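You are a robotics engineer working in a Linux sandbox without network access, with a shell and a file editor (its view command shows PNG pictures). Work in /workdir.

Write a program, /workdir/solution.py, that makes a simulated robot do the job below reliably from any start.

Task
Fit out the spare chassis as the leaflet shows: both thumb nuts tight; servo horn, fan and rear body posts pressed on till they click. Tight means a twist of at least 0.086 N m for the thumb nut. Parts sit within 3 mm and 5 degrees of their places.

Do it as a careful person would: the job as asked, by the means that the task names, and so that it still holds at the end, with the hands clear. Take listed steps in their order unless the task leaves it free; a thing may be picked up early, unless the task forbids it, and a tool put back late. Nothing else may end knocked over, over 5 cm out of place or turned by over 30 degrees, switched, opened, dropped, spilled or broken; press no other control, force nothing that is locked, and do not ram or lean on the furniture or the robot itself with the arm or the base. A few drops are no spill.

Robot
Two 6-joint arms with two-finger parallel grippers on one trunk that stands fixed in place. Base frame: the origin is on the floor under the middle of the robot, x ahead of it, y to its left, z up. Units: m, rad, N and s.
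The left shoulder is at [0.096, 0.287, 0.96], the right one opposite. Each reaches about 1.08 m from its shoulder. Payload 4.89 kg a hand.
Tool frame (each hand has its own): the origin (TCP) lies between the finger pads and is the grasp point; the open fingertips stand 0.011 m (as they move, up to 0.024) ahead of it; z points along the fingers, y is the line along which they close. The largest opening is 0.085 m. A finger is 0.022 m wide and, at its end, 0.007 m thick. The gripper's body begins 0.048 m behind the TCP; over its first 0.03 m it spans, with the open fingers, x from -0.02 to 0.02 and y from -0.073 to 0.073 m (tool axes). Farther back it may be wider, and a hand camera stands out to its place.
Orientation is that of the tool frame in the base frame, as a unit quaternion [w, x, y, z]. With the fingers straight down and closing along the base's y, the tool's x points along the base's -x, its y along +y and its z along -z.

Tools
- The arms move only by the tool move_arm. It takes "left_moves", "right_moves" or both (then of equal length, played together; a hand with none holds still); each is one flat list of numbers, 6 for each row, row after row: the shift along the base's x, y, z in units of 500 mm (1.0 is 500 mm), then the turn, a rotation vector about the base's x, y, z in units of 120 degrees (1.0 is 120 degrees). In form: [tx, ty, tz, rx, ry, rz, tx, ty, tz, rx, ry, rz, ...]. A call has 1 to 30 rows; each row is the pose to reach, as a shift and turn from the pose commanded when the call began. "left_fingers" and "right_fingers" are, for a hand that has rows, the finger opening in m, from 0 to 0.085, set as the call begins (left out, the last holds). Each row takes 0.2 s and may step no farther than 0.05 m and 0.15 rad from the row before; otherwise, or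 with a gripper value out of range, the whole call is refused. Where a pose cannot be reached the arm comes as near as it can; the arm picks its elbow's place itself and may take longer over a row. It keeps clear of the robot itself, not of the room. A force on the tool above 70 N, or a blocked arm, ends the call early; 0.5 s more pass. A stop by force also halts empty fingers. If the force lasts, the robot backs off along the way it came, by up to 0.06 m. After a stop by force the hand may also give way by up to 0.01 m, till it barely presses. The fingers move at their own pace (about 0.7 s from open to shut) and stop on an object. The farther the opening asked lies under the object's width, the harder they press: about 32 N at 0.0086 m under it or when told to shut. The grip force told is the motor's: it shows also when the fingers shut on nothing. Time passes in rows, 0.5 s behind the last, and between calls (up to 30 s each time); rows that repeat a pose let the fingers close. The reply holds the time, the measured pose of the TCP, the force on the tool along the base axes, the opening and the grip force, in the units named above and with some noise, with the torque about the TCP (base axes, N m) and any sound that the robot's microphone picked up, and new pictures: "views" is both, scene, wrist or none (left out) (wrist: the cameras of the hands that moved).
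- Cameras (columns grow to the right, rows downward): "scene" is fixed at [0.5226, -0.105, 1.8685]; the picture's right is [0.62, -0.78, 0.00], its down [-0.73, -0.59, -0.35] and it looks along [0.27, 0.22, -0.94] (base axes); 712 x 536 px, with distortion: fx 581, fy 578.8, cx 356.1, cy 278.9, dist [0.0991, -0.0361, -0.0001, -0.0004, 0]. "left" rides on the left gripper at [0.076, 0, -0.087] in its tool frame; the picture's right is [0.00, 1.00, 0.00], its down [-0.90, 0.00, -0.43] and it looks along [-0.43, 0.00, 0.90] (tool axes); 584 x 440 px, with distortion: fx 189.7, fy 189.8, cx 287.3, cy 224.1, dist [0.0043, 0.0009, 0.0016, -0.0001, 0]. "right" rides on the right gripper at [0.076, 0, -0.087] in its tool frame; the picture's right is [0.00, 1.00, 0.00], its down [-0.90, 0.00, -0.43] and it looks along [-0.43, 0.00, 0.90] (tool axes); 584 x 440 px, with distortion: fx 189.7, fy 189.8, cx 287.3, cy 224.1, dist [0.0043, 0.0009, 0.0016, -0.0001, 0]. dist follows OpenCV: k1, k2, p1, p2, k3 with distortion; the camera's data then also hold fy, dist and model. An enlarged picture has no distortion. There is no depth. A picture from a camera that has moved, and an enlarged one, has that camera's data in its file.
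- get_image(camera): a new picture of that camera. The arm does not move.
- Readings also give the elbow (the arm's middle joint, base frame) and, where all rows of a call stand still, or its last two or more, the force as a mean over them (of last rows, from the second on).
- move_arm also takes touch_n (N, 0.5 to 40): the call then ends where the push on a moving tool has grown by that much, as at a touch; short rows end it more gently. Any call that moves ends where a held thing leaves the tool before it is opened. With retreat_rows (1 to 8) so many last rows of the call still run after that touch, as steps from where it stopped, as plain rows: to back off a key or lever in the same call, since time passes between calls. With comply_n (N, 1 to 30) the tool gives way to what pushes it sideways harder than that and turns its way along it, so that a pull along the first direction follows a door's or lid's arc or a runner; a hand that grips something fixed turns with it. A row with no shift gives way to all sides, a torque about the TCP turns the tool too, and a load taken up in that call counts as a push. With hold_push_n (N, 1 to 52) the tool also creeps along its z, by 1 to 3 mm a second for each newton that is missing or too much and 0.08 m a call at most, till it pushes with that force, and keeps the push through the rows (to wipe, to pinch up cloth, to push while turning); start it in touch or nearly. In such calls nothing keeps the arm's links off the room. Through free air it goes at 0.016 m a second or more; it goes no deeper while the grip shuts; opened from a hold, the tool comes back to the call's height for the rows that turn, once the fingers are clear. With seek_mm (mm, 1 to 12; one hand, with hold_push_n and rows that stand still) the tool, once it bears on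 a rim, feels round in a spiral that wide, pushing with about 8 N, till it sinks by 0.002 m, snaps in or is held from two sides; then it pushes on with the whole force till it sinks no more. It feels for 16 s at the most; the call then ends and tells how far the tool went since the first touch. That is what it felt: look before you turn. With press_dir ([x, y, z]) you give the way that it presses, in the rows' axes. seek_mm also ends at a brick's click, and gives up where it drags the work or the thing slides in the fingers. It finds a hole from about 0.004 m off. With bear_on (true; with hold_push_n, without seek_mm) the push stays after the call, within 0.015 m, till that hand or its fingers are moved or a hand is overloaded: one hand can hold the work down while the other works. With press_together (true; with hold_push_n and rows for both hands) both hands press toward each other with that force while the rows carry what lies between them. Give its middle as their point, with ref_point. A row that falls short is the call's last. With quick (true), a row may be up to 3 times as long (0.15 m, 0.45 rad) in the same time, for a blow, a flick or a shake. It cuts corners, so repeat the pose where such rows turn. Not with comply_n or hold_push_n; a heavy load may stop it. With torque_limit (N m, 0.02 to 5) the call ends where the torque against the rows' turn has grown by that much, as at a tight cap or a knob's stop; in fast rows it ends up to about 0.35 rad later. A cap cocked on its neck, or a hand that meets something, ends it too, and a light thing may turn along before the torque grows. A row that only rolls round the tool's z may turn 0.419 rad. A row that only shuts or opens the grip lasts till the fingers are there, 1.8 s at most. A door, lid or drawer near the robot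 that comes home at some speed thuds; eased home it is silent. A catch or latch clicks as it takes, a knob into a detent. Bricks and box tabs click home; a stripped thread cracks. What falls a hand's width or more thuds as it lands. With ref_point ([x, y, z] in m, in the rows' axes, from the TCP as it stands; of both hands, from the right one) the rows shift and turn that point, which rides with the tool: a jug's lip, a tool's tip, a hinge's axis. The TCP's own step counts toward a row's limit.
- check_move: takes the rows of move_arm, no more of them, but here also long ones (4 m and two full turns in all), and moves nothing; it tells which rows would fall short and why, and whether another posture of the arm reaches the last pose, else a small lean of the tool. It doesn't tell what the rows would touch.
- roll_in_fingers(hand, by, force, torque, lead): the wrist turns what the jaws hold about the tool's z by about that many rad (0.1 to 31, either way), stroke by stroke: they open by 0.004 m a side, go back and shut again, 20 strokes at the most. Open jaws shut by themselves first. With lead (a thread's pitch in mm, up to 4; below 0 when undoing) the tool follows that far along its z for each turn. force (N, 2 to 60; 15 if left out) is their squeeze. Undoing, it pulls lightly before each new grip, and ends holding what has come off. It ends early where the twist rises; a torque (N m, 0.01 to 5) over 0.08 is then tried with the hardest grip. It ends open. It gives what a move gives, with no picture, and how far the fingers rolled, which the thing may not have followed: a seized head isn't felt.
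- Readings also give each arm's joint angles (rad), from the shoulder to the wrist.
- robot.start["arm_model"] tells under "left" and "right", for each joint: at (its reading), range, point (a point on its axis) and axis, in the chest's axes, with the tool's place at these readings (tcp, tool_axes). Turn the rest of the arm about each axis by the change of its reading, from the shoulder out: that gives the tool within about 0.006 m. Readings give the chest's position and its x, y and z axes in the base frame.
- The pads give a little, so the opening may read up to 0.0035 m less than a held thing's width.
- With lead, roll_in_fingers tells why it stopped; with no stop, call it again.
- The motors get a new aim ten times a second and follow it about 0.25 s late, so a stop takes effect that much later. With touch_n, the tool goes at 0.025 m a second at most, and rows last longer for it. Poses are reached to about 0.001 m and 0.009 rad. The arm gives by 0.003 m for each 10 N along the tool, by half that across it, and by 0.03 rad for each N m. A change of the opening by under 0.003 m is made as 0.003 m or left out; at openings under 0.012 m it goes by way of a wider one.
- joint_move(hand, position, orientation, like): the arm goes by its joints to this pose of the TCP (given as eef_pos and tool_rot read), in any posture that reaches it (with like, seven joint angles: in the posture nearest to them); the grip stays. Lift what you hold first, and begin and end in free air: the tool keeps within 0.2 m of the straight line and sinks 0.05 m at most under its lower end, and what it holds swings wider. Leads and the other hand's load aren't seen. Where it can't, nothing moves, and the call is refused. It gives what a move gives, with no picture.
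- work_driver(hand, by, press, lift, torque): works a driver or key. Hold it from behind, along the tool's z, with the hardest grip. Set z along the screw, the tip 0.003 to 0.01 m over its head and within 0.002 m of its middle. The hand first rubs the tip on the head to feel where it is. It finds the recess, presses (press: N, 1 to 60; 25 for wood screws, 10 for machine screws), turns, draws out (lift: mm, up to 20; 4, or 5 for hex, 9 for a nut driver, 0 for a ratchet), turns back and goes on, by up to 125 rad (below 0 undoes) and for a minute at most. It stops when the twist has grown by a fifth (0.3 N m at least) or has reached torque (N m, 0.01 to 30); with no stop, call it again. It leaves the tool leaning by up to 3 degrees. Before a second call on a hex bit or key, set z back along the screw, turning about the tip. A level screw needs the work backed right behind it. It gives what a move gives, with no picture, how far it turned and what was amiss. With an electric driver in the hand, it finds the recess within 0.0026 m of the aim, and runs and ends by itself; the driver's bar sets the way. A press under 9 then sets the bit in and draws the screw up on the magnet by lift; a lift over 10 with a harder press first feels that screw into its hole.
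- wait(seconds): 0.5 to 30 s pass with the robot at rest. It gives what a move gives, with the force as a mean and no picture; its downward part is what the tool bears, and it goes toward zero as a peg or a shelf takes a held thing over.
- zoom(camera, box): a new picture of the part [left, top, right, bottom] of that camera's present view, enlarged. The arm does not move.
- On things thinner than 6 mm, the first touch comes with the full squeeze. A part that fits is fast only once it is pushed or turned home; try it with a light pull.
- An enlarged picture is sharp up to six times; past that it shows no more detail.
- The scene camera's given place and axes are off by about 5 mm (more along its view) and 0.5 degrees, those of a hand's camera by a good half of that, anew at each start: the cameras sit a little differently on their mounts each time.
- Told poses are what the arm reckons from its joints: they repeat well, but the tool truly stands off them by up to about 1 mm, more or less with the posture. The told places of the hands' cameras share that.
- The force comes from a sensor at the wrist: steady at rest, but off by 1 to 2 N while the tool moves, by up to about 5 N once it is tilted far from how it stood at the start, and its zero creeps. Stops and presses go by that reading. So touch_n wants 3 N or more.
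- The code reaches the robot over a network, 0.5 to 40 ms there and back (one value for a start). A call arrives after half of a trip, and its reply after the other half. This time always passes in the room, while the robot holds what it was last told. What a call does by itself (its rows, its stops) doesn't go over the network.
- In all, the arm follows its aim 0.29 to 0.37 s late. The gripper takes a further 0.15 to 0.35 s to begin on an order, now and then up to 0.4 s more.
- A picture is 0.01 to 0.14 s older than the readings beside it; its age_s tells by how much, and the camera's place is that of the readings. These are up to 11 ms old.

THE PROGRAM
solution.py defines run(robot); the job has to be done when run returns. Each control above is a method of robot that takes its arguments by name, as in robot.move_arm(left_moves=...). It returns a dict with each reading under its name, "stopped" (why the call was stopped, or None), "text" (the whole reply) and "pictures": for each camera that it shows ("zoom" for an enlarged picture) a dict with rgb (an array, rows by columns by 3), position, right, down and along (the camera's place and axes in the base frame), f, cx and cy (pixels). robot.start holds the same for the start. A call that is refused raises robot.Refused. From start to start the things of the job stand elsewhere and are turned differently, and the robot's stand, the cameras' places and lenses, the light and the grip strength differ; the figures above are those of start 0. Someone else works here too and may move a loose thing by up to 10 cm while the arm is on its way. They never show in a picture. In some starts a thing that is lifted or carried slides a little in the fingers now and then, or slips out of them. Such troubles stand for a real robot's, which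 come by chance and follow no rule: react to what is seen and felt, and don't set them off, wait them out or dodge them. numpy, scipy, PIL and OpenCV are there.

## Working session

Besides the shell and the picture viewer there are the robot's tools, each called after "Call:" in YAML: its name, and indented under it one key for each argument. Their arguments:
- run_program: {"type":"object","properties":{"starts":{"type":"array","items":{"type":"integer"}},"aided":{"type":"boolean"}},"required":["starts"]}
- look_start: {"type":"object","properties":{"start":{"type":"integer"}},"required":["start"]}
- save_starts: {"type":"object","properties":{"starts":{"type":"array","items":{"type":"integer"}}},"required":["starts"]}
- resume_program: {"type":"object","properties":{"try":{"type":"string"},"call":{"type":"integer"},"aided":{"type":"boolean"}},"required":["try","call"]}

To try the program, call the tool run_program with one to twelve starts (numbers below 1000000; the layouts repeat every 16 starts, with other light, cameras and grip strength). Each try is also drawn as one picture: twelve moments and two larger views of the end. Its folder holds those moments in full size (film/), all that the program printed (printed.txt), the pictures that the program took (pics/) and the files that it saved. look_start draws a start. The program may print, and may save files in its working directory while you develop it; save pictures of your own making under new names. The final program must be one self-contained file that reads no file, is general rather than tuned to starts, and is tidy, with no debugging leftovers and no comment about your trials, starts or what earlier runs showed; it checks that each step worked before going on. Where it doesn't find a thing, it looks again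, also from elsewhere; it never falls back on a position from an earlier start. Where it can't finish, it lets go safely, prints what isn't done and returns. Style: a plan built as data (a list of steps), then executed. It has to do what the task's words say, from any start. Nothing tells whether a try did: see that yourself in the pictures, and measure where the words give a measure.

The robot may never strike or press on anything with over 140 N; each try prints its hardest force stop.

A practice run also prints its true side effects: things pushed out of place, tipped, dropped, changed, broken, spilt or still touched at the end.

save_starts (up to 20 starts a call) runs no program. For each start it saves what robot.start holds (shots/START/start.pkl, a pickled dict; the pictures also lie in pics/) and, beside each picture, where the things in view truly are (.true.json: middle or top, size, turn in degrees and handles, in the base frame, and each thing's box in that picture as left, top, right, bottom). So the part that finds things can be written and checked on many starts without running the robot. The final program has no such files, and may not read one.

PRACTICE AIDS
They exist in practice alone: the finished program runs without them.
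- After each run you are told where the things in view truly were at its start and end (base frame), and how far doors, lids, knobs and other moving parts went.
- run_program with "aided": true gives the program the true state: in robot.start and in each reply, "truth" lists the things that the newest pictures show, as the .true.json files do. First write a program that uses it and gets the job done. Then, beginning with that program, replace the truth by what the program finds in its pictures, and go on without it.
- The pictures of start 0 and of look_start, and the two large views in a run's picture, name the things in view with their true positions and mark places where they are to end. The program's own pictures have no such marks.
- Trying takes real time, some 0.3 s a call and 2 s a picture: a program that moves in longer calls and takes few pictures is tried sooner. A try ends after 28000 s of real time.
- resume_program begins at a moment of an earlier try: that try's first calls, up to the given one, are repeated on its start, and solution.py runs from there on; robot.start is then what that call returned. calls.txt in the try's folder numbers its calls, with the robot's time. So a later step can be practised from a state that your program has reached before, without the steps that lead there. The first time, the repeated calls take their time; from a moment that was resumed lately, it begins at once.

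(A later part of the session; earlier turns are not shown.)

```bash
cd /workdir && cat src/40_arm.py src/60_bench.py
```

```text
# ---------------------------------------------------------------------------- the arms

DOWN = np.diag([-1.0, 1.0, -1.0])
CAMERA = make_pose((0.0763, 0, -0.0865), turn([0, -25.456 * DEG, 0]) @ spin(90 * DEG))
UPPER_ARM, FOREARM, SIDE_OFFSET, WRIST_LINK, TOOL_LENGTH = 0.425, 0.392, 0.134, 0.1, 0.242
MAX_STRETCH, MAX_ROLL = 0.806, 168 * DEG
WIDE_OPEN = 0.085


def tool_turn(yaw, lean=0.0):
    """Fingers down, camera looking towards this yaw; a positive lean lifts the camera's side."""
    return spin(yaw) @ turn([0, lean, 0]) @ DOWN


class Arm:
    """One arm with its hand and camera."""

    def __init__(self, robot, name, readings):
        self.robot, self.name, self.readings = robot, name, readings
        self.side = 1 if name == "left" else -1
        chest = make_pose(readings["chest position"], np.array(readings["chest axes"]).T)
        self.base = apply(chest, np.array(readings["arm_model"][name]["point"][0]))
        self.offset = np.zeros(3)
        self.aim, self.trust = self.pose, 0
        self.clicked = False
        self.lens = readings["pictures"][name]
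        self.mount_error = np.eye(4)
        self.mat_rgb = mat_colour(self.lens["rgb"], MAT_RGB / 2)

    @property
    def pose(self):
        w, x, y, z = self.readings[self.name + "_tool_rot"]
        return make_pose(self.readings[self.name + "_eef_pos"] - self.offset, Rotation.from_quat([x, y, z, w]).as_matrix())

    @property
    def width(self):
        return self.readings[self.name + "_gripper_width"]

    @property
    def force(self):
        return np.array(self.readings[self.name + "_wrist_force"])

    @property
    def twist(self):
        """The torque against a clockwise turn, seen from above."""
        return self.readings[self.name + "_moment"][2]

    def posture(self, poses):
        """Stretch of the two long links, wrist roll, and points along wrist and forearm."""
        along = poses[..., :3, 2]
        wrist = poses[..., :3, 3] - TOOL_LENGTH * along - self.base
        radius = np.maximum(np.hypot(wrist[..., 0], wrist[..., 1]), SIDE_OFFSET)
        heading = np.arctan2(wrist[..., 1], wrist[..., 0]) + self.side * np.arcsin(SIDE_OFFSET / radius)
        outward = np.stack([np.cos(heading), np.sin(heading), 0 * heading], -1)
        across = np.cross(UP, outward)
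        link = unit(np.cross(along, across))
        bend = wrist - WRIST_LINK * link
        roll = np.arctan2((link * poses[..., :3, 1]).sum(-1), -(link * poses[..., :3, 0]).sum(-1))
        end = bend + self.side * SIDE_OFFSET * across
        joints = np.stack([wrist, bend, (bend + end) / 2, end, 0.92 * end + 0.012 * UP, 0.84 * end + 0.024 * UP], -2)
        return np.linalg.norm(end, axis=-1), roll, joints + self.base

    def reaches(self, poses):
        stretch, roll, _ = self.posture(poses)
        return (stretch < MAX_STRETCH) & (stretch > 0.3) & (abs(roll) < MAX_ROLL)

    def call(self, control, **arguments):
        try:
            reply = getattr(self.robot, control)(**arguments)
        except self.robot.Refused as refusal:
            raise Trouble(f"the robot refused a call ({refusal})") from refusal
        self.readings.update(reply)
        self.clicked |= any(line.startswith("heard") and ("snap" in line or "click" in line)
                            for line in reply["text"].splitlines())
        return reply.get("stopped")

    def path(self, start, end, stride):
        """Poses from start to end, turning the way round that the wrist allows."""
        leans = [swing(-UP, pose[:3, 2]) for pose in (start, end)]
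        yaws = [turn_vector(lean.T @ pose[:3, :3] @ DOWN)[2] for lean, pose in zip(leans, (start, end))]
        first, last = map(turn_vector, leans)
        shift, short = end[:3, 3] - start[:3, 3], (yaws[1] - yaws[0] + np.pi) % (2 * np.pi) - np.pi
        for yaw in (short, short - np.copysign(2 * np.pi, short)):
            angle = np.hypot(yaw, np.linalg.norm(last - first))
            count = int(max(np.linalg.norm(shift) / stride, angle / 0.125)) + 1
            poses = np.array([make_pose(start[:3, 3] + share * shift,
                                        turn(first + share * (last - first)) @ spin(yaws[0] + share * yaw) @ DOWN)
                              for share in np.linspace(0, 1, count + 1)])
            if abs(np.diff(self.posture(poses)[1])).max() < np.pi:
                break
        return list(poses[1:])

    def move(self, *goals, stride=0.045, **options):
        """Goes through the goals in turn; tells why it was stopped, if it was."""
        poses = []
        for goal in goals:
            poses += self.path(poses[-1] if poses else self.aim, goal, stride)
        return self.play(poses, **options)

    def roll(self, angle, opening, shift=np.zeros(3), **options):
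        """Sets the fingers, then turns the hand clockwise about its own axis."""
        shares = np.linspace(0, 1, int(abs(angle) / 0.39) + 2)
        return self.play([shifted(self.aim @ make_pose(rotation=spin(angle * share)), shift * share) for share in shares],
                         opening, **options)

    def play(self, poses, opening=None, **options):
        """Sends poses to the robot, one to a row."""
        if opening is not None:
            options[self.name + "_fingers"] = float(np.clip(opening, 0, WIDE_OPEN))
        while poses:
            turns = np.array([turn_vector(pose[:3, :3] @ self.aim[:3, :3].T) for pose in poses[:30]])
            count = max(1, np.cumprod(np.linalg.norm(turns, axis=1) < 2.8).sum())
            shifts = np.array(poses[:count])[:, :3, 3] - self.aim[:3, 3]
            rows = np.c_[shifts / 0.5, turns[:count] / (120 * DEG)]
            stopped = self.call("move_arm", **{self.name + "_moves": rows.ravel().tolist()}, **options)
            self.follow_aim(poses[:count], stopped, "hold_push_n" in options)
            poses = poses[count:]
            if stopped:
                return stopped
        return None

    def follow_aim(self, rows, stopped, pushed):
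        """Keeps track of the commanded pose, which the joints' friction scatters the readings round."""
        span = rows[-1][:3, 3] - self.aim[:3, 3]
        self.aim = rows[-1]
        if stopped:
            self.aim = shifted(self.aim, unit(span) * (unit(span) @ (self.pose - self.aim)[:3, 3]))
        if pushed or np.greater(difference(self.aim, self.pose), (0.002, 0.02)).any():
            self.lose_aim()
        elif not stopped and np.linalg.norm(span) > 0.012:
            self.trust = min(self.trust + 1, 6)
            error = turn_vector(self.pose[:3, :3] @ self.aim[:3, :3].T)
            self.aim = make_pose(self.aim[:3, 3] + (self.pose - self.aim)[:3, 3] / self.trust,
                                 turn(error / self.trust) @ self.aim[:3, :3])

    def lose_aim(self):
        self.aim, self.trust = self.pose, 0

    def travel(self, *goals, **options):
        """A move through free air, which has to arrive."""
        goals = [goal for goal, after in zip(goals, goals[1:]) if sum(difference(goal, after)) > 1e-4] + [goals[-1]]
        stopped = self.move(*goals, **options)
        for _ in range(3):
            if not stopped and difference(self.pose, goals[-1])[0] > 0.004:
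                stopped = self.move(goals[-1])
        if stopped or difference(self.pose, goals[-1])[0] > 0.004:
            raise Trouble(f"the {self.name} arm did not arrive ({stopped})")

    def lower(self, height, touch=4.0):
        """Sinks straight down to this height of the TCP; tells whether it touched something first."""
        return self.move(raised(self.aim, height - self.pose[2, 3]), stride=3 * MM, touch_n=touch)

    def set_fingers(self, opening):
        self.play([self.aim] * 2, opening)

    def press(self, push, **options):
        return self.play([self.aim] * 4, hold_push_n=push, press_dir=[0, 0, -1], **options)

    def look(self, points, most=6.0):
        """An enlarged picture that takes in these points."""
        self.call("wait", seconds=0.5)
        height, width = self.lens["rgb"].shape[:2]
        seen = apply(inverse(self.pose @ CAMERA @ self.mount_error), points)
        pixels = self.lens["f"] * seen[:, :2] / np.maximum(seen[:, 2:], 0.02) + [self.lens["cx"], self.lens["cy"]]
        size = np.array([width, height])
        pixels = np.clip(pixels, 0, size)
        box = size * min(1.0, max((np.ptp(pixels, axis=0) / size).max(), 1 / most))
        corner = np.clip((pixels.min(0) + pixels.max(0) - box) / 2, 0, size - box)
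        self.call("zoom", camera=self.name, box=[int(value) for value in np.r_[corner, corner + box]])
        view = View(self.readings["pictures"]["zoom"], self)
        drift = self.pose[:3, 3] - view.hand[:3, 3]
        self.offset, self.aim = self.offset + drift, shifted(self.aim, -drift)
        return view


# ---------------------------------------------------------------------------- the plan

@dataclass
class Step:
    """One part to fit: its place on the chassis (mm, degrees) and how it is made fast.

    entry is how far above its place it first meets what takes it, and proud how far above it
    may stand when the fingers let go; it then slides, or is screwed, the rest of the way. A part
    that sits on another names that one's kind as its base, and its place is in that one's frame.
    A nut's yaw is where the fingers begin each stroke, so as to pass the shock absorber.
    """
    name: str
    kind: Kind
    position: tuple
    entry: float
    fastening: str = "rest"
    yaw: float = 0.0
    base: Kind = CHASSIS
    proud: float = 0.0

    @property
    def place(self):
        return make_pose(np.array(self.position) * MM, spin(self.yaw * DEG))


PLAN = [
    Step("steering servo", SERVO, (-66.1, 45, 3), 12),
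    Step("servo horn", HORN, (-10, 0, 36.5), 4.5, "click", base=SERVO),
    Step("speed control", CONTROL, (32.2, 45, 3), 4),
    Step("receiver", RECEIVER, (-15, 45, 3), 4),
    Step("fan", FAN, (0, 0, 18), 3, "click", base=CONTROL),
    Step("front battery pack", PACK, (-36.2, -46.5, 3), 4),
    Step("rear battery pack", PACK, (36.2, -46.5, 3), 4),
    Step("battery strap", STRAP, (0, -46.5, 26), 12),
    Step("front thumb nut", NUT, (-81.1, -46.5, 28.5), 9.5, "screw", yaw=18, proud=5),
    Step("rear thumb nut", NUT, (81.1, -46.5, 28.5), 9.5, "screw", yaw=50, proud=5),
    Step("foam bumper", BUMPER, (-179.1, 0, 3), 69, "slide", proud=9),
    Step("bumper plate", PLATE, (-174.1, 0, 25), 47, yaw=90),
    Step("motor side body post", POST, (158.2, 27, 44), 10, "click"),
    Step("battery side body post", POST, (158.2, -27, 44), 10, "click"),
]
SEARCH_ORDER = [CHASSIS, WIDE_STAND, NARROW_STAND, BUMPER, PACK, PACK, STRAP, PLATE, SERVO, CONTROL, RECEIVER,
                FAN, HORN, POST, POST, NUT, NUT]


# ---------------------------------------------------------------------------- what is where

@dataclass(eq=False)
class Thing:
    """pose is None while it is not known; step is set once it is in its place, held while it is in a hand."""
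    kind: Kind
    pose: np.ndarray = None
    step: Step = None
    held: np.ndarray = None
    edges: tuple = None
    failed_grasps: list = field(default_factory=list)

    @property
    def middle(self):
        return apply(self.pose, self.kind.middle)

    def box(self, margin):
        """Points round the thing, for framing a picture."""
        return (apply(self.pose, self.kind.corners)[:, None] + grid((margin, margin, 0), (2, 2, 1))).reshape(-1, 3)

    def is_near(self, other):
        return np.linalg.norm(self.middle - other.middle) < self.kind.radius + other.kind.radius + 0.05


def tipped(kind, rests, tips):
    """Poses that touch the table at upright resting poses, tipped in each of these ways; overturned ones hang just above."""
    return [rest @ make_pose(UP * (5 * MM * (tip[2, 2] < -0.6) - (kind.corners @ tip[2]).min()), tip)
            for rest in rests for tip in tips]


def tip_of(pose):
    return levelled(pose, TABLE)[:3, :3].T @ pose[:3, :3]


def ways_to_leave(part):
    """Ways to tip a part as it is left on the mat, best first: so that it ends upright, on its side, or as it is."""
    kind, tilt = part.kind, tilt_of(part.pose) / DEG
    breadths = kind.size[[Y, X]]
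    toppling = np.arctan(breadths / kind.size[Z]) / DEG
    for angle in (88,) if kind is POST else (0, 15, 30, 42, 52) + (90, 108, 135) * int(tilt > 135):
        axes = np.flatnonzero(angle < toppling - 4 if angle < 80 else breadths < 0.05)
        if len(axes) and angle < max(tilt, 1) + 90 * (kind is POST):
            yield [turn(np.eye(3)[axis] * s * angle * DEG) for axis in axes for s in BOTH][:4 if angle else 1]
    yield [tip_of(part.pose)]


def cheapest(routes):
    return min(filter(None, routes), key=lambda route: route.cost, default=None)


class Bench:
    """The things on the table, as last seen."""

    def __init__(self):
        self.things = [Thing(kind) for kind in SEARCH_ORDER]
        self.chassis = self.things[0]
        self.mat = None
        self.clutter = np.full(np.array(MAP_SHAPE) // 10, TABLE, np.float32)

    def known(self, *without, near=None):
        """Placed models, from the lowest up; with near, only those about that thing."""
        things = [thing for thing in self.things
                  if thing.pose is not None and thing not in without and (near is None or thing.is_near(near))]
        things.sort(key=lambda thing: (bool(thing.kind.grips), thing.pose[2, 3]))
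        return [(thing.kind.model, thing.pose) for thing in things]

    def relief(self, *without):
        return Relief(self.known(*without), self.clutter)

    def on_table(self, place, margin=0.0):
        return cv2.pointPolygonTest(self.mat, (float(place[0]), float(place[1])), True) > margin

    def base_of(self, step):
        return next(thing for thing in self.things if thing.kind is step.base)

    def place_of(self, step):
        return self.base_of(step).pose @ step.place

    def riders(self, base):
        """The parts that have been fitted on a thing."""
        return [thing for thing in self.things if thing.step and (base is self.chassis or thing.step.base is base.kind)]

    def move(self, thing, pose):
        for rider in self.riders(thing):
            rider.pose = pose @ inverse(thing.pose) @ rider.pose
        thing.pose = pose

    def matches(self, thing, views, tumbled=False):
        """Where views show something like this thing, best first: quality and pose."""
        kind, unsure = thing.kind, [thing] + self.riders(thing)
        largest = 0.07 if kind.grips else 1 if kind is CHASSIS else 0.12
        evidence = [Evidence(view, self.known(*unsure), largest) for view in views]
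        places = likely_places(kind, evidence, self.on_table, self.relief(*unsure).ground)
        return search(kind, evidence, places[:5 if tumbled else 12], tumbled)

    def map_mat(self, views):
        places = []
        for view in views:
            teal = cv2.erode((view.colours[LABELS["mat"]] > 0.5).astype(np.uint8), np.ones((7, 7), np.uint8))
            places.append(view.on_plane(np.argwhere(teal)[::7, ::-1], TABLE)[:, :2])
        self.mat = cv2.convexHull(np.concatenate(places).astype(np.float32))

    def map_clutter(self, views):
        """Takes all the back of the table for a wall where no view shows it free."""
        places = np.moveaxis(np.indices(self.clutter.shape), 0, -1) * 10 * MM + MAP_CORNER + 5 * MM
        places = np.dstack([places, np.full(self.clutter.shape, TABLE)])
        free = places[..., 0] < BACK_OF_TABLE + 0.04
        for view in views:
            pixels = view.project(places)
            columns, rows = np.moveaxis(np.clip(pixels, 0, view.size - 1).astype(int), -1, 0)
            free |= view.shows(pixels) & ~Evidence(view, self.known(), 0.07).clutter[rows, columns]
        self.clutter[:] = np.where(free, TABLE, TABLE + 0.35)

    def resting_places(self, relief, kind, arms, towards):
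        """Poses, upright on the bare mat, where one of the arms can take a part with the fingers straight down."""
        spots = grid((0.16, 0.5, 0), (17, 51, 1)) + [0.78, 0.15, TABLE]
        spots = spots[[self.on_table(spot, kind.radius * 0.6 + 0.025) for spot in spots]]
        hands = np.array([make_pose(spot, DOWN) for spot in spots])
        spots = spots[np.min([arm.posture(hands)[0] for arm in arms], 0) < 0.76]
        footprint = grid((*kind.size[:2] / 2 + 0.022, 0), (13, 13, 1)) + kind.middle * [1, 1, 0]
        poses = []
        for rotation in turns_about_z(24):
            bare = spots[(relief.coarse[cells(spots[:, None] + footprint @ rotation.T, 10)] < TABLE + MM).all(1)]
            chosen = []
            for spot in bare[np.argsort(np.linalg.norm(bare - towards, axis=1))]:
                if len(chosen) < 14 and all(np.linalg.norm(spot - other) > 0.07 for other in chosen):
                    chosen.append(spot)
            poses += [make_pose(spot, rotation) for spot in chosen]
        return poses

    def place_aside(self, arm, part):
        """The nearest free spot where a held part can be put down just as it hangs in the hand."""
        relief, pose = self.relief(part), arm.pose @ part.held
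        targets = tipped(part.kind, self.resting_places(relief, part.kind, [arm], pose[:3, 3]), [tip_of(pose)])
        for target in sorted(targets, key=lambda target: np.dot(difference(target, pose), (1, 0.1))):
            hand = raised(target @ inverse(part.held), 0.01)
            if arm.reaches(hand) and relief.links_clear(arm, hand) and relief.crowding(hand, arm.width + 8 * MM) < np.inf:
                return target
        raise Trouble(f"there is no room to put the {part.kind.name} down")

    def route(self, arms, part, step):
        """The best way on for a part, and whether it leads to the part's place or to a stop on the mat."""
        kind, relief, place = part.kind, self.relief(part), self.place_of(step)
        places = [place @ make_pose(UP * step.proud * MM, symmetry) for symmetry in kind.symmetries]
        limits = FITTING_POST if kind is POST else FITTING
        lift = max(CARRY_HEIGHT - place[2, 3], (step.entry + 15) * MM)

        def direct(thing):
            return cheapest(best_route(arm, relief, thing, places, 0, limits, lift) for arm in arms)

        route = direct(part)
        if route:
            return route, True
        above = make_pose(place[:3, 3] + UP * lift, DOWN)
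        finishers = [arm for arm in arms if arm.posture(above)[0] < MAX_STRETCH] or arms
        rests = self.resting_places(relief, kind, finishers, (part.middle + place[:3, 3]) / 2)
        for tips in ways_to_leave(part):
            targets = tipped(kind, rests, tips)
            for _ in range(3):
                costs = [2 * np.linalg.norm(target[:3, 3] - place[:3, 3]) for target in targets]
                route = targets and cheapest(best_route(arm, relief, part, targets, costs, LEAVING, 0.09) for arm in arms)
                if not route:
                    break
                if (tilt_of(route.target) > DEG and kind is not POST) or direct(Thing(kind, route.target)):
                    return route, False
                targets = [target for target in targets if difference(target, route.target)[0] > 0.04]
        raise Trouble(f"there is no way to take the {kind.name}")
```

```bash
cd /workdir && cat src/20_models.py src/50_plan.py
```

```text
# ---------------------------------------------------------------------------- models
# A part's origin is under its middle. The chassis has x to the rear and y to the motor's side.

BOTH = (1, -1)


def servo_model():
    body = rect(40, 20, 1.4)
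    bands = [Solid(colour, prism(body, bottom, top), tint=True)
             for colour, bottom, top in (("black", 0.4, 12), ("red", 12, 23), ("black", 23, 33.4))]
    return [Solid(None, prism(body, 0, 33.8, 0.8)), *bands, Solid("black", prism(rect(53.8, 17.9, 2), 25, 27.3, 0.4)),
            Solid("black", prism(circle(14.6, -10), 33, 36, 0.4)), Solid("gold", prism(circle(5.9, -10), 35, 41, 0.7))]


def horn_model():
    return [Solid("purple", prism(circle(15), 0, 11, 0.6)),
            Solid("purple", prism(np.r_[circle(11.4), circle(6.6, 0, -21.7)], 6, 10, 0.4)),
            rough("steel", prism(circle(5.6), 10.5, 12, 0.6)), rough("steel", prism(circle(4.6, 0, -21), 11, 15.8, 1.3))]


def control_model():
    sink = rect(37.2, 35.2, 2)
    ridges = [rect(2.4, 21.5, x=16.2 * s) for s in BOTH] + [rect(21.5, 2.4, y=16.2 * s) for s in BOTH]
    return ([Solid("black", prism(rect(38, 36, 2), 0, 11, 0.6)), rough("mirror", prism(sink, 11, 17.8)),
             Solid("steel", flat(sink, 17.8))] + [rough("steel", prism(ridge, 17, 21)) for ridge in ridges])


def receiver_model():
    return [Solid("green", prism(rect(34, 26, 1.8), 0, 17, 0.75))]


def fan_model():
    return [Solid("yellow", prism(rect(29.5, 29.5, 2.7), 0, 11.7, 0.4)), Solid("black", flat(circle(26.7), 11.7))]


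def pack_model():
    cells = np.r_[circle(23.1, 23, 11.55), circle(23.1, -23, 11.55)]
    return [Solid("orange", along_y(prism(cells, -21.95, 21.95, 1.2))), Solid("white", flat(rect(44.4, 30.4), 23.1))]


def ribbed_model(colour, outline, thickness, rib, hole, hole_x):
    return ([Solid(colour, prism(outline, 0, thickness, 0.4))]
            + [Solid("any", flat(circle(hole, hole_x * s), thickness)) for s in BOTH]
            + [Solid(colour, prism(rect(rib, 12, 2), 1.2, 12, 0.9)), Solid(colour, flat(rect(rib - 1, 11, 1.5), 12))])


def nut_model():
    return [Solid("gold", np.r_[prism(circle(14.6), 0, 11, 0.5), prism(circle(15.9), 1.3, 9.8)]),
            Solid("any", flat(circle(5.9), 11))]


def bumper_model():
    y = np.linspace(-74, 74, 15)
    outline = np.r_[np.c_[-21 + 20.4 * abs(y / 74) ** 2.41, y], rect(6, 148, 3, 18)]
    return [Solid("foam", prism(outline, 0, 22, 0.8))] + [Solid("black", flat(circle(7.5, 5, 28 * s), 22)) for s in BOTH]


def post_model():
    return [rough("any", prism(circle(6), -10, 0.1)), Solid("white", prism(circle(12.8), 0, 9.6, 0.3)),
            Solid("white", prism(circle(7.3), 1, 53.2, 1.4))]


def pocket_model(colour, x, y, length, width, end_wall, side_wall, height):
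    walls = ([rect(1.6, end_wall, x=x + s * (length / 2 + 0.8), y=y) for s in BOTH]
             + [rect(side_wall, 1.6, x=x, y=y + s * (width / 2 + 0.8)) for s in BOTH])
    return [Solid(colour, prism(wall, 2, height, 0.3)) for wall in walls]


def axle_model(end):
    x, solids = 129.2 * end, []
    for s in BOTH:
        tower = [(0, 28), (17 * s, 28), (35 * s, 59), (33 * s, 63), (28 * s, 63), (0, 48)]
        solids += [rough("any", prism([(x - 18, 15 * s), (x + 18, 15 * s), (x + 8, 72 * s), (x - 8, 72 * s)], 5, 10)),
                   rough("any", rod((x, 12 * s, 20), (x, 70 * s, 20), 3.5)),
                   Solid("steel", rod((x, 70 * s, 20), (x, 93.8 * s, 20), 4)),
                   Solid("purple", along_y(prism(circle(13.3, x, 20, 6), *sorted((79.2 * s, 83.9 * s))))),
                   Solid("black", prism(rect(13.9, 10, 2, x, 74 * s), 4.5, 35.6, 1)),
                   Solid("blue", prism(rect(35.2, 7, 1, x, 11.5 * s), 2, 31.8, 1)),
                   Solid("steel", rod((x, 14.8 * s, 33.1), (x, 72 * s, 37.1), 3.1)),
                   rough("any", rod((107.8 * end, 55.5 * s, 15.5), (107.8 * end, 29.7 * s, 56.7), 14)),
                   rough("black", along_x(prism(tower, 114.3 * end - 1.6, 114.3 * end + 1.6)))]
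    return solids + [Solid("white", along_y(prism(circle(32.3, x, 20), -5, 5)))]


def chassis_model():
    nose = mirrored([(-198.1, 33.9), (-191, 56.9), (-187.5, 60), (-163.5, 60), (-160.3, 58.1), (-150.6, 28)])
    deck = mirrored([(-105.4, 27), (-94.7, 71), (-91.1, 74), (96.9, 74), (100.7, 71), (109.5, 27)])
    solids = [rough("black", prism(rect(320, 44), 0, 3)), Solid("carbon", prism(nose, 0, 3, 0.3)),
              Solid("carbon", prism(deck, 0, 3, 0.3)), Solid("carbon", prism(rect(40, 43.2, 3, 146.1), 0, 3, 0.3))]
    solids += pocket_model("blue", -66.1, 45, 41.8, 22.1, 11.7, 31.7, 15)
    solids += pocket_model("black", -15, 45, 35.7, 27.6, 17.9, 26.2, 6.8)
    solids += pocket_model("black", 32.2, 44.9, 39.6, 37.5, 27.6, 31.3, 6.8)
    for s in BOTH:
        solids += pocket_model("black", 36.3 * s, -46.6, 70, 46.5, 37, 60.3, 6.8)
        solids += [Solid("blue", prism(circle(7.4, 81.1 * s, -46.5), 2, 26, 0.4)),
                   Solid("steel", prism(circle(4, 81.1 * s, -46.5), 20, 37.9, 0.7))]
    solids += [Solid("black", prism(rect(164.4, 13.9, 2, -26.1), 26.2, 28.6, 0.3)),
               Solid("black", along_y(prism(circle(30.9, 80.1, 22.1, 32), 63, 72, 0.5))),
               Solid("red", along_y(prism(circle(36.1, 80.1, 22.1, 32), 14.1, 64, 0.5))),
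               Solid("blue", prism(rect(39.6, 4.8, 1, 80.1, 11.5), 2, 40.7, 1)),
               rough("cream", along_y(prism(circle(47, 82, 29, 32), 2, 8.7)))]
    solids += axle_model(-1) + axle_model(1)
    for s in BOTH:
        solids += [Solid("black", prism(rect(17.8, 21.6, 2, 156.2, 23 * s), 26.1, 32.2, 0.5)),
                   Solid("black", prism(circle(12.9, 158.2, 27 * s), 28, 44, 0.4)),
                   Solid("black", prism(circle(6, -174.1, 28 * s), 2, 72, 1.6))]
    return solids


def stand_model(plate, rests, pegs):
    return ([Solid("black", prism(plate, 0, 6, 0.4))] + [Solid("cream", prism(rest, 5, 16, 0.4)) for rest in rests]
            + [Solid("cream", prism(circle(diameter, x, y), 5, top, 0.3)) for diameter, x, y, top in pegs])


def fingertip(width):
    """How far the fingertips stand ahead of the TCP at this opening."""
    gap = width / MM
    return (np.sqrt(57.15 ** 2 - (gap / 2 - 5) ** 2) - 32.7 + 0.59 * (gap / 85) ** 2) * MM


PAD = np.array([(-10.93, -37.5), (10.93, -37.5)] + [(s * (5.93 + 5 * np.cos(angle)), 5 * np.sin(angle) - 5)
                                                   for s in BOTH for angle in np.linspace(0, 90, 5) * DEG])


@lru_cache(maxsize=64)
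def finger_model(width):
    tip, gap = fingertip(width) / MM, width / MM / 2
    solids = []
    for s in BOTH:
        def link(outline, breadth):
            return rough("any", along_x(prism(np.multiply(outline, [s, 1]), -breadth / 2, breadth / 2)))

        at = np.array([gap, tip])
        solids += [Solid("any", along_y(prism(PAD + [0, tip], *sorted((s * gap, s * (gap + 6.5)))))),
                   link(at + [(3, -7), (10, -7), (13.5, -11), (14.5, -36), (3, -36)], 16),
                   link(at + [(1.5, -40), (15, -36), (31, -46), (31, -57), (1.5, -50)], 28),
                   link(np.r_[circle(12, gap + 7.5, tip - 44.5, 8), circle(12, 13.2, -77.5, 8)], 39),
                   link(np.r_[circle(12, gap + 25.5, tip - 51, 8), [(64 + gap / 4, tip - 66), (60, -92), (20, -92)]], 28)]
    return solids


HAND_BODY = [rough("any", prism(rect(75, 76, 20), -100, -66)), rough("any", prism(circle(84), -200, -100)),
             rough("any", np.r_[prism(rect(36, 32, x=82), -116, -82), prism(rect(10, 16, x=38), -140, -124)])]


def turns_about_z(count):
    return [spin(2 * np.pi * step / count) for step in range(count)]


@dataclass(eq=False)
class Kind:
    """What a thing looks like and how it may be held.

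    key is its most telling colour. Each grip is the axis that the fingers close along, the block
    (middle, size, in mm) that they then bear on, and its rotation vector in degrees. Makeshift grips
    only serve to fetch a part nearer or to turn it over. squash is how far a soft part is squeezed,
    and friction the push that the grip passes on without sliding.
    """
    name: str
    model: list
    key: str
    symmetries: list
    grips: list = field(default_factory=list)
    makeshift_grips: list = field(default_factory=list)
    squash: float = 0.0
    friction: float = 22.0

    @cached_property
    def corners(self):
        corners = np.concatenate([solid.corners for solid in self.model])
        return corners[ConvexHull(corners).vertices]

    @cached_property
    def size(self):
        return np.ptp(self.corners, axis=0)

    @cached_property
    def middle(self):
        return self.corners.min(0) + self.size / 2

    @property
    def radius(self):
        return np.linalg.norm(self.size) / 2

    def twin_of(self, pose, near):
        """Of the poses in which the part sits just the same, the one turned most like another."""
        return max((pose @ make_pose(rotation=symmetry) for symmetry in self.symmetries),
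                   key=lambda twin: np.sum(twin[:3, :3] * near[:3, :3]))

    def gap(self, pose, other):
        """Distance and angle between two poses, whichever way round the part may sit."""
        if self.symmetries is ROUND:
            return difference(pose, other)[0], tilt_of(inverse(other) @ pose)
        return difference(pose, self.twin_of(other, pose))

    def overturned(self, pose, thickness=None):
        """The pose upside down, with the lowest so much of the part in the same place."""
        return pose @ make_pose(UP * (thickness or self.size[Z]), turn([np.pi, 0, 0]))


X, Y, Z = range(3)
ONE_WAY, TWO_WAY, FOUR_WAY, ROUND = map(turns_about_z, (1, 2, 4, 24))


def block_grips(middle, size, axes=(X, Y), slant=0, skew=0):
    """Grips on a block, which may be slanted about y, or skewed about z, by so much either way."""
    return [(axis, tuple(spin(skew * s * DEG) @ middle), size, (0, slant * s, skew * s))
            for axis in axes for s in BOTH[:2 if slant or skew else 1]]


CHASSIS = Kind("chassis", chassis_model(), "carbon", ONE_WAY)
WIDE_STAND = Kind("wide stand", stand_model(
    rect(199, 74, 3), [rect(8, 28, 0.5, 50 * s, 19.5) for s in BOTH],
    [(diameter, x, -19.5, top) for x in (-66, -22) for diameter, top in ((10.2, 14.5), (3, 19))]
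    + [(13.3, x, -19.5, 17) for x in (22, 66)]), "black", ONE_WAY)
NARROW_STAND = Kind("narrow stand", stand_model(
    rect(159, 54, 3), [rect(6, 34, 0.5, x) for x in (14, 46)], [(11.2, -46.5, 0, 16)]), "black", ONE_WAY)
SERVO = Kind("steering servo", servo_model(), "black", ONE_WAY,
             block_grips((0, 0, 17), (38, 20, 33), [Y]) + block_grips((0, 0, 26), (53.8, 16, 3), [X]))
HORN = Kind("servo horn", horn_model(), "purple", ONE_WAY, block_grips((0, 3.5, 5.5), (15, 3, 10), [X], skew=15),
            block_grips((0, 0, 6), (12, 12, 12), [Z]), friction=10)
CONTROL = Kind("speed control", control_model(), "steel", TWO_WAY, block_grips((0, 0, 9), (38, 36, 18)))
RECEIVER = Kind("receiver", receiver_model(), "green", TWO_WAY, block_grips((0, 0, 8.5), (34, 26, 17)))
FAN = Kind("fan", fan_model(), "yellow", FOUR_WAY, block_grips((0, 0, 5.85), (29.5, 29.5, 11.7), [Y]))
PACK = Kind("battery pack", pack_model(), "orange", TWO_WAY,
            block_grips((0, 0, 11.6), (60, 45, 23.2), [Y]) + block_grips((0, 0, 11.6), (69, 42, 5), [X]))
STRAP = Kind("battery strap", ribbed_model("blue", rect(180, 18, 5.5), 2.4, 80, 5, 81), "blue", TWO_WAY,
             block_grips((0, 0, 7.2), (78, 12, 9.6), [Y]),
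             block_grips((0, 0, 6), (78, 12, 12), [Z]) + block_grips((0, 0, 1.2), (170, 18, 2.4), [Y]))
NUT = Kind("thumb nut", nut_model(), "gold", ROUND, block_grips((0, 0, 5.5), (3, 16, 10), [Y]))
BUMPER = Kind("foam bumper", bumper_model(), "foam", ONE_WAY, block_grips((0, 0, 11), (42, 30, 22), [X]),
              block_grips((0, 0, 11), (44.5, 30, 14), [X], 10) + block_grips((0, 0, 11), (46, 30, 9.6), [X], 16)
              + block_grips((0, 0, 11), (38, 60, 22), [Z]), squash=9 * MM)
PLATE = Kind("bumper plate", ribbed_model("red", rect(78, 22, 5.3), 2.5, 31.6, 7.5, 28), "red", TWO_WAY,
             block_grips((0, 0, 7.25), (31.6, 12, 9.5)),
             block_grips((0, 0, 6), (30, 12, 12), [Z]) + block_grips((0, 0, 1.25), (78, 22, 2.5)))
POST = Kind("body post", post_model(), "white", ROUND, block_grips((0, 0, 31), (3, 7.3, 42), [Y]))


# ---------------------------------------------------------------------------- planning grasps

MAP_CORNER, MAP_SHAPE = np.array([0.25, -0.85]), (1150, 1900)
SIDE_ROOM = ((1, 2.0), (2, 0.8), (3, 0.3), (5, 0.0))  # millimetres left beside the fingers, and their cost
CARRY_HEIGHT = TABLE + 0.085


def cells(points, size=1):
    index = (((points[..., :2] - MAP_CORNER) / MM + 0.5) / size).astype(np.int32)
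    return tuple(np.clip(index[..., axis], 0, MAP_SHAPE[axis] // size - 1) for axis in (0, 1))


def disc(radius):
    return (np.hypot(*np.mgrid[-radius:radius + 1, -radius:radius + 1]) <= radius + 0.3).astype(np.uint8)


@lru_cache(maxsize=64)
def hand_points(gap_mm):
    """Points on the fingertips' corners, all over the fingers, and on the rest of the hand."""
    fingers = finger_model(gap_mm * MM)
    tips = np.concatenate([solid.corners for solid in fingers if solid.exact])
    slim = [solid.surface((2 if solid.corners[:, 2].max() > fingertip(gap_mm * MM) - 0.02 else 4) * MM) for solid in fingers]
    return tips[tips[:, 2] > 0][::2], np.concatenate(slim), np.concatenate([solid.surface(7 * MM) for solid in HAND_BODY])


class Relief:
    """The height of everything on the table, a cell to the millimetre."""

    def __init__(self, known, clutter):
        heights = np.full(MAP_SHAPE, TABLE, np.float32)
        for model, pose in known:
            for solid in model:
                if solid.has_body:
                    self.add(heights, solid, pose)
        coarse = heights.reshape(-1, 10, MAP_SHAPE[1] // 10, 10).max((1, 3))
        heights = np.maximum(heights, np.kron(clutter, np.ones((10, 10), np.float32)))
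        self.widened = {room: cv2.dilate(heights, disc(room)) for room, _ in SIDE_ROOM}
        self.coarse = np.maximum(coarse, clutter)
        self.for_travel = np.maximum(cv2.dilate(coarse, np.ones((3, 3), np.uint8)), clutter.clip(TABLE + 0.033))
        self.for_links = [(cv2.dilate(self.coarse, disc(radius)), below) for radius, below in ((4, 0.068), (7, 0.045))]

    @staticmethod
    def add(heights, solid, pose):
        rows, columns = cells(apply(pose, solid.corners))
        window = np.s_[rows.min():rows.max() + 1, columns.min():columns.max() + 1]
        places = np.moveaxis(np.mgrid[window], 0, -1) * MM + MAP_CORNER - pose[:2, 3]
        normals = solid.planes[:, :3] @ pose[:3, :3].T
        slopes = np.where(abs(normals[:, 2]) < 1e-4, 1e-4, normals[:, 2])
        levels = (0.2 * MM - solid.planes[:, 3] - places @ normals[:, :2].T) / slopes + pose[2, 3]
        top, bottom = levels[..., slopes > 0].min(-1), levels[..., slopes < 0].max(-1)
        heights[window] = np.maximum(heights[window], np.where(top > bottom, top, 0))

    def ground(self, points):
        return self.widened[5][cells(points)]

    def above(self, points, room, margin=1.2 * MM):
        return (points[..., 2] > self.widened[room][cells(points)] + margin).all(-1)

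    def links_clear(self, arm, poses):
        joints = arm.posture(poses)[2]
        return np.all([(joints[..., 2] > heights[cells(joints, 10)] + below).all(-1)
                       for heights, below in self.for_links], 0)

    def free(self, arm, poses, points):
        """At which poses the arm may travel, given points on its hand and load."""
        carried = points @ poses[:, :3, :3].swapaxes(1, 2) + poses[:, None, :3, 3]
        return ((carried[..., 2] > self.for_travel[cells(carried, 10)] + 0.012).all(1)
                & self.links_clear(arm, poses) & arm.reaches(poses))

    def crowding(self, pose, *gaps):
        """What it costs to have the hand here with these openings; infinite where it would touch."""
        points = [hand_points(round(gap / MM)) for gap in gaps]
        fingers = apply(pose, np.concatenate([part[1] for part in points]))
        if not self.above(apply(pose, points[0][2]), 5, 4 * MM):
            return np.inf
        cost = next((cost for room, cost in SIDE_ROOM[::-1] if self.above(fingers, room)), np.inf)
        return cost + 0.3 * (not self.above(fingers, 1, 2.4 * MM))


@lru_cache(maxsize=None)
def grasps_of(kind, makeshift):
    """The ways to hold a part: poses of the TCP in its frame, widths, costs and families."""
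    poses, widths, costs, families = [], [], [], []
    for grip in kind.grips + kind.makeshift_grips * makeshift:
        axis, middle, size, angles = grip
        block, size = make_pose(np.array(middle) * MM, turn(np.array(angles) * DEG)), np.array(size) * MM
        patch = grid(size / 2 * (np.arange(3) != axis), np.where(np.arange(3) == axis, 1, 17))
        area = np.prod(np.delete(size, axis))
        full_area = np.prod(np.minimum(np.delete(size, axis), (22 * MM, 14 * MM)))
        cost = 8 * size[axis] + 0.1 * abs(angles[Y]) + (grip not in kind.grips)
        for sign in BOTH[:2 if len(kind.symmetries) == 1 or axis == Z else 1]:
            for angle in np.arange(-180, 180, 7.5) * DEG:
                closing = np.eye(3)[axis] * sign
                along = turn(closing * angle) @ -np.eye(3)[Y if axis == Z else Z]
                rotation = np.c_[np.cross(closing, along), closing, along]
                across, _, deep = (patch @ rotation).T
                for depth in np.arange(deep.min() + 4 * MM, min(deep.max() + 5 * MM, deep.min() + 0.04), 1.0 * MM):
                    for aside in np.array([0, 4, -4, 8, -8, 12, -12, 16, -16]) * MM:
                        outside = np.maximum(np.c_[abs(across - aside) - 5.9 * MM, deep - depth + 5 * MM], 0)
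                        touched = (np.linalg.norm(outside, axis=1) < 5 * MM) & (deep > depth - 36 * MM)
                        hold = np.sqrt(touched.mean() * area / full_area)
                        if hold > 0.52:
                            off_centre = np.linalg.norm(patch[touched].mean(0)[:2])
                            tcp = aside * rotation[:, 0] + (depth - fingertip(size[axis])) * along
                            poses.append(block @ make_pose(tcp, rotation))
                            widths.append(size[axis])
                            costs.append(cost + 5 * max(0.0, 1 - hold) + 120 * off_centre + 20 * abs(aside))
                            families.append(hash((grip, sign, angle)))
    return tuple(map(np.array, (poses, widths, costs, families)))


def lean_of(poses):
    return np.arccos(np.clip(-poses[..., 2, 2], -1, 1))


@dataclass
class Limits:
    """How a hand may stand at a part, in degrees, and the spare openings (m) that it may have, with their costs."""
    lean: float
    lean_cost: float
    slant: float
    spares: tuple = ((8 * MM, 0.0), (4 * MM, 0.1))


TAKING = Limits(62, 0.01, 33, ((12 * MM, 0.0), (8 * MM, 0.3), (5 * MM, 0.8)))
LEAVING, FITTING, FITTING_POST = Limits(62, 0.02, 47), Limits(16, 0.1, 10), Limits(50, 0.1, 10)


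class Station:
    """The cost of having an arm's hand at a part, for every grasp and every pose the part may have."""

    def __init__(self, arm, relief, grasps, widths, poses, pose_costs, limits, lift):
        self.relief, self.spares = relief, limits.spares
        self.poses, self.grasps, self.widths = np.array(poses), grasps, widths
        axes = np.einsum("pk,gkj->gpj", self.poses[:, 2, :3], self.grasps[:, :3, :3])
        self.bounds = np.full(axes.shape[:2], np.inf)
        index = np.nonzero((-axes[..., Z] > np.cos(limits.lean * DEG)) & (abs(axes[..., Y]) < np.sin(limits.slant * DEG)))
        hands = self.poses[index[1]] @ self.grasps[index[0]]
        lifted = hands.copy()
        lifted[:, 2, 3] += lift
        fit = arm.reaches(hands) & arm.reaches(lifted) & relief.links_clear(arm, hands)
        for width in np.unique(self.widths):
            chosen = fit & (self.widths[index[0]] == width)
            tips = hand_points(round(width / MM))[0] @ hands[chosen, :3, :3].swapaxes(1, 2) + hands[chosen, None, :3, 3]
            fit[chosen] = relief.above(tips, 1)
        stretch, roll, _ = arm.posture(hands)
        costs = (limits.lean_cost * lean_of(hands) / DEG + 30 * np.maximum(stretch - 0.775, 0) + 0.1 * abs(roll) ** 2 / 2
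                 + np.broadcast_to(pose_costs, len(poses))[index[1]])
        self.bounds[index] = np.where(fit, costs, np.inf)

    def best(self, grasp):
        """Cost, pose of the part and opening of the fingers for the best way to use a grasp here."""
        best, width = (np.inf, None, None), self.widths[grasp]
        for option in np.argsort(self.bounds[grasp])[:40]:
            for spare, cost in self.spares:
                cost += self.bounds[grasp, option]
                if cost < best[0] and width + spare <= WIDE_OPEN:
                    cost += self.relief.crowding(self.poses[option] @ self.grasps[grasp], width, width + spare)
                    if cost < best[0]:
                        best = (cost, self.poses[option], width + spare)
        return best


@dataclass
class Route:
    """How one arm takes a part from one pose to another."""
    cost: float
    arm: Arm
    family: int
    grasp: np.ndarray
    width: float
    source: np.ndarray
    opening: float
    target: np.ndarray
    release: float


def clears_part(kind, grasp, width):
    points = hand_points(round(width / MM) + 2)
    points = apply(grasp, np.concatenate(points[1:]))
    points = points[(abs(points - kind.middle) < kind.size / 2 + MM).all(1)]
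    return not any(solid.contains(points, 0.7 * MM).any() for solid in kind.model if solid.has_body)


def best_route(arm, relief, part, targets, target_costs, limits, lift):
    """The cheapest grasp that serves both where a part is and at one of the targets, or None."""
    kind = part.kind
    poses, widths, costs, families = grasps_of(kind, limits is LEAVING)
    costs = costs + 0.8 * sum(families == family for family in part.failed_grasps)
    sources = [part.pose @ make_pose(rotation=symmetry) for symmetry in kind.symmetries]
    upward = np.unique(np.array(targets)[:, 2, :3].round(3), axis=0)
    usable = np.flatnonzero((poses[:, :3, 2] @ upward.T).min(1) < -np.cos(limits.lean * DEG))
    source = Station(arm, relief, poses[usable], widths[usable], sources, 0, TAKING, 0.08)
    bounds = source.bounds.min(1) + costs[usable]
    order = np.argsort(bounds)[:np.isfinite(bounds).sum()]
    if limits is LEAVING:
        shortlist = {}
        for index, grasp in zip(order, usable[order]):
            members = shortlist.setdefault(families[grasp], [])
            if len(members) < 8 and clears_part(kind, poses[grasp], widths[grasp]) and source.best(index)[0] < np.inf:
                members.append(index)
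        order = [index for members in shortlist.values() for index in members]
    if not len(order):
        return None
    usable, source.grasps, source.widths, source.bounds = (
        column[order] for column in (usable, source.grasps, source.widths, source.bounds))
    target = Station(arm, relief, source.grasps, source.widths, targets, target_costs, limits, lift)
    bounds = costs[usable] + source.bounds.min(1) + target.bounds.min(1)
    best = None
    for index in np.argsort(bounds)[:600]:
        grasp = usable[index]
        if bounds[index] >= (best.cost - 0.05 if best else np.inf):
            break
        if clears_part(kind, poses[grasp], widths[grasp]):
            take = source.best(index)
            leave = target.best(index) if take[1] is not None else take
            cost = costs[grasp] + take[0] + leave[0]
            if cost < (best.cost if best else np.inf):
                best = Route(cost, arm, families[grasp], poses[grasp], widths[grasp], *take[1:], *leave[1:])
    return best


def thinned(points):
    return points[np.unique((points / (8 * MM)).round(), axis=0, return_index=True)[1]]


def way_to(arm, relief, goal, points):
    """Poses to pass on a free way to a goal: straight up, across, and straight down."""
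    ends, unchecked = [], []
    for pose in (arm.aim, goal):
        column = np.array([raised(pose, height) for height in np.arange(0, 0.2, 0.01)])
        usable = max(1, np.cumprod(arm.reaches(column)).sum())
        free = np.flatnonzero(relief.free(arm, column, points)[:usable])
        ends.append(column[free[0] if len(free) else usable - 1])
        beside_wall = not len(free) and ends[-1][2, 3] > TABLE + 0.17
        unchecked.append(0.04 if beside_wall else 0.006)
    lowest = min(max(end[2, 3] for end in ends), TABLE + 0.125)
    for pull in (0, 0.06, 0.14, 0.24):
        for level in (lowest, *(TABLE + np.array([0.125, 0.15, 0.18, 0.22, 0.3]))):
            over = [shifted(end, unit((arm.base - end[:3, 3]) * [1, 1, 0]) * pull + UP * max(0.0, level - end[2, 3]))
                    for end in ends]
            stops = [ends[0], *over, ends[1]]
            poses = np.array([pose for start, end in zip(stops, stops[1:]) for pose in arm.path(start, end, 0.012)])
            away = np.all([np.linalg.norm(poses[:, :3, 3] - end[:3, 3], axis=1) > near for end, near in zip(ends, unchecked)], 0)
            if not away.any() or relief.free(arm, poses[away], points).all():
                return stops + [goal]
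    raise Trouble(f"the {arm.name} arm has no free way")


def viewpoints(arm, relief, point, baseline, nearest):
    """Two poses of the hand, side by side, that look at a point from near by; or None."""
    heading = np.arctan2(*(point - arm.base)[1::-1])
    hand = thinned(np.concatenate(hand_points(85)[1:]))
    for lean in np.array([0, -12, -24, -36, -48]) * DEG:
        for distance in nearest + np.array([0, 0.03, 0.07]):
            for yaw in heading + np.array([0, 30, -30]) * DEG:
                rotation = tool_turn(yaw, lean)
                pair = np.array([make_pose(point - rotation @ (0.005, 0, distance) + s * 0.045 * baseline, rotation)
                                 for s in BOTH])
                if relief.free(arm, pair, hand).all():
                    return pair
    return None
```

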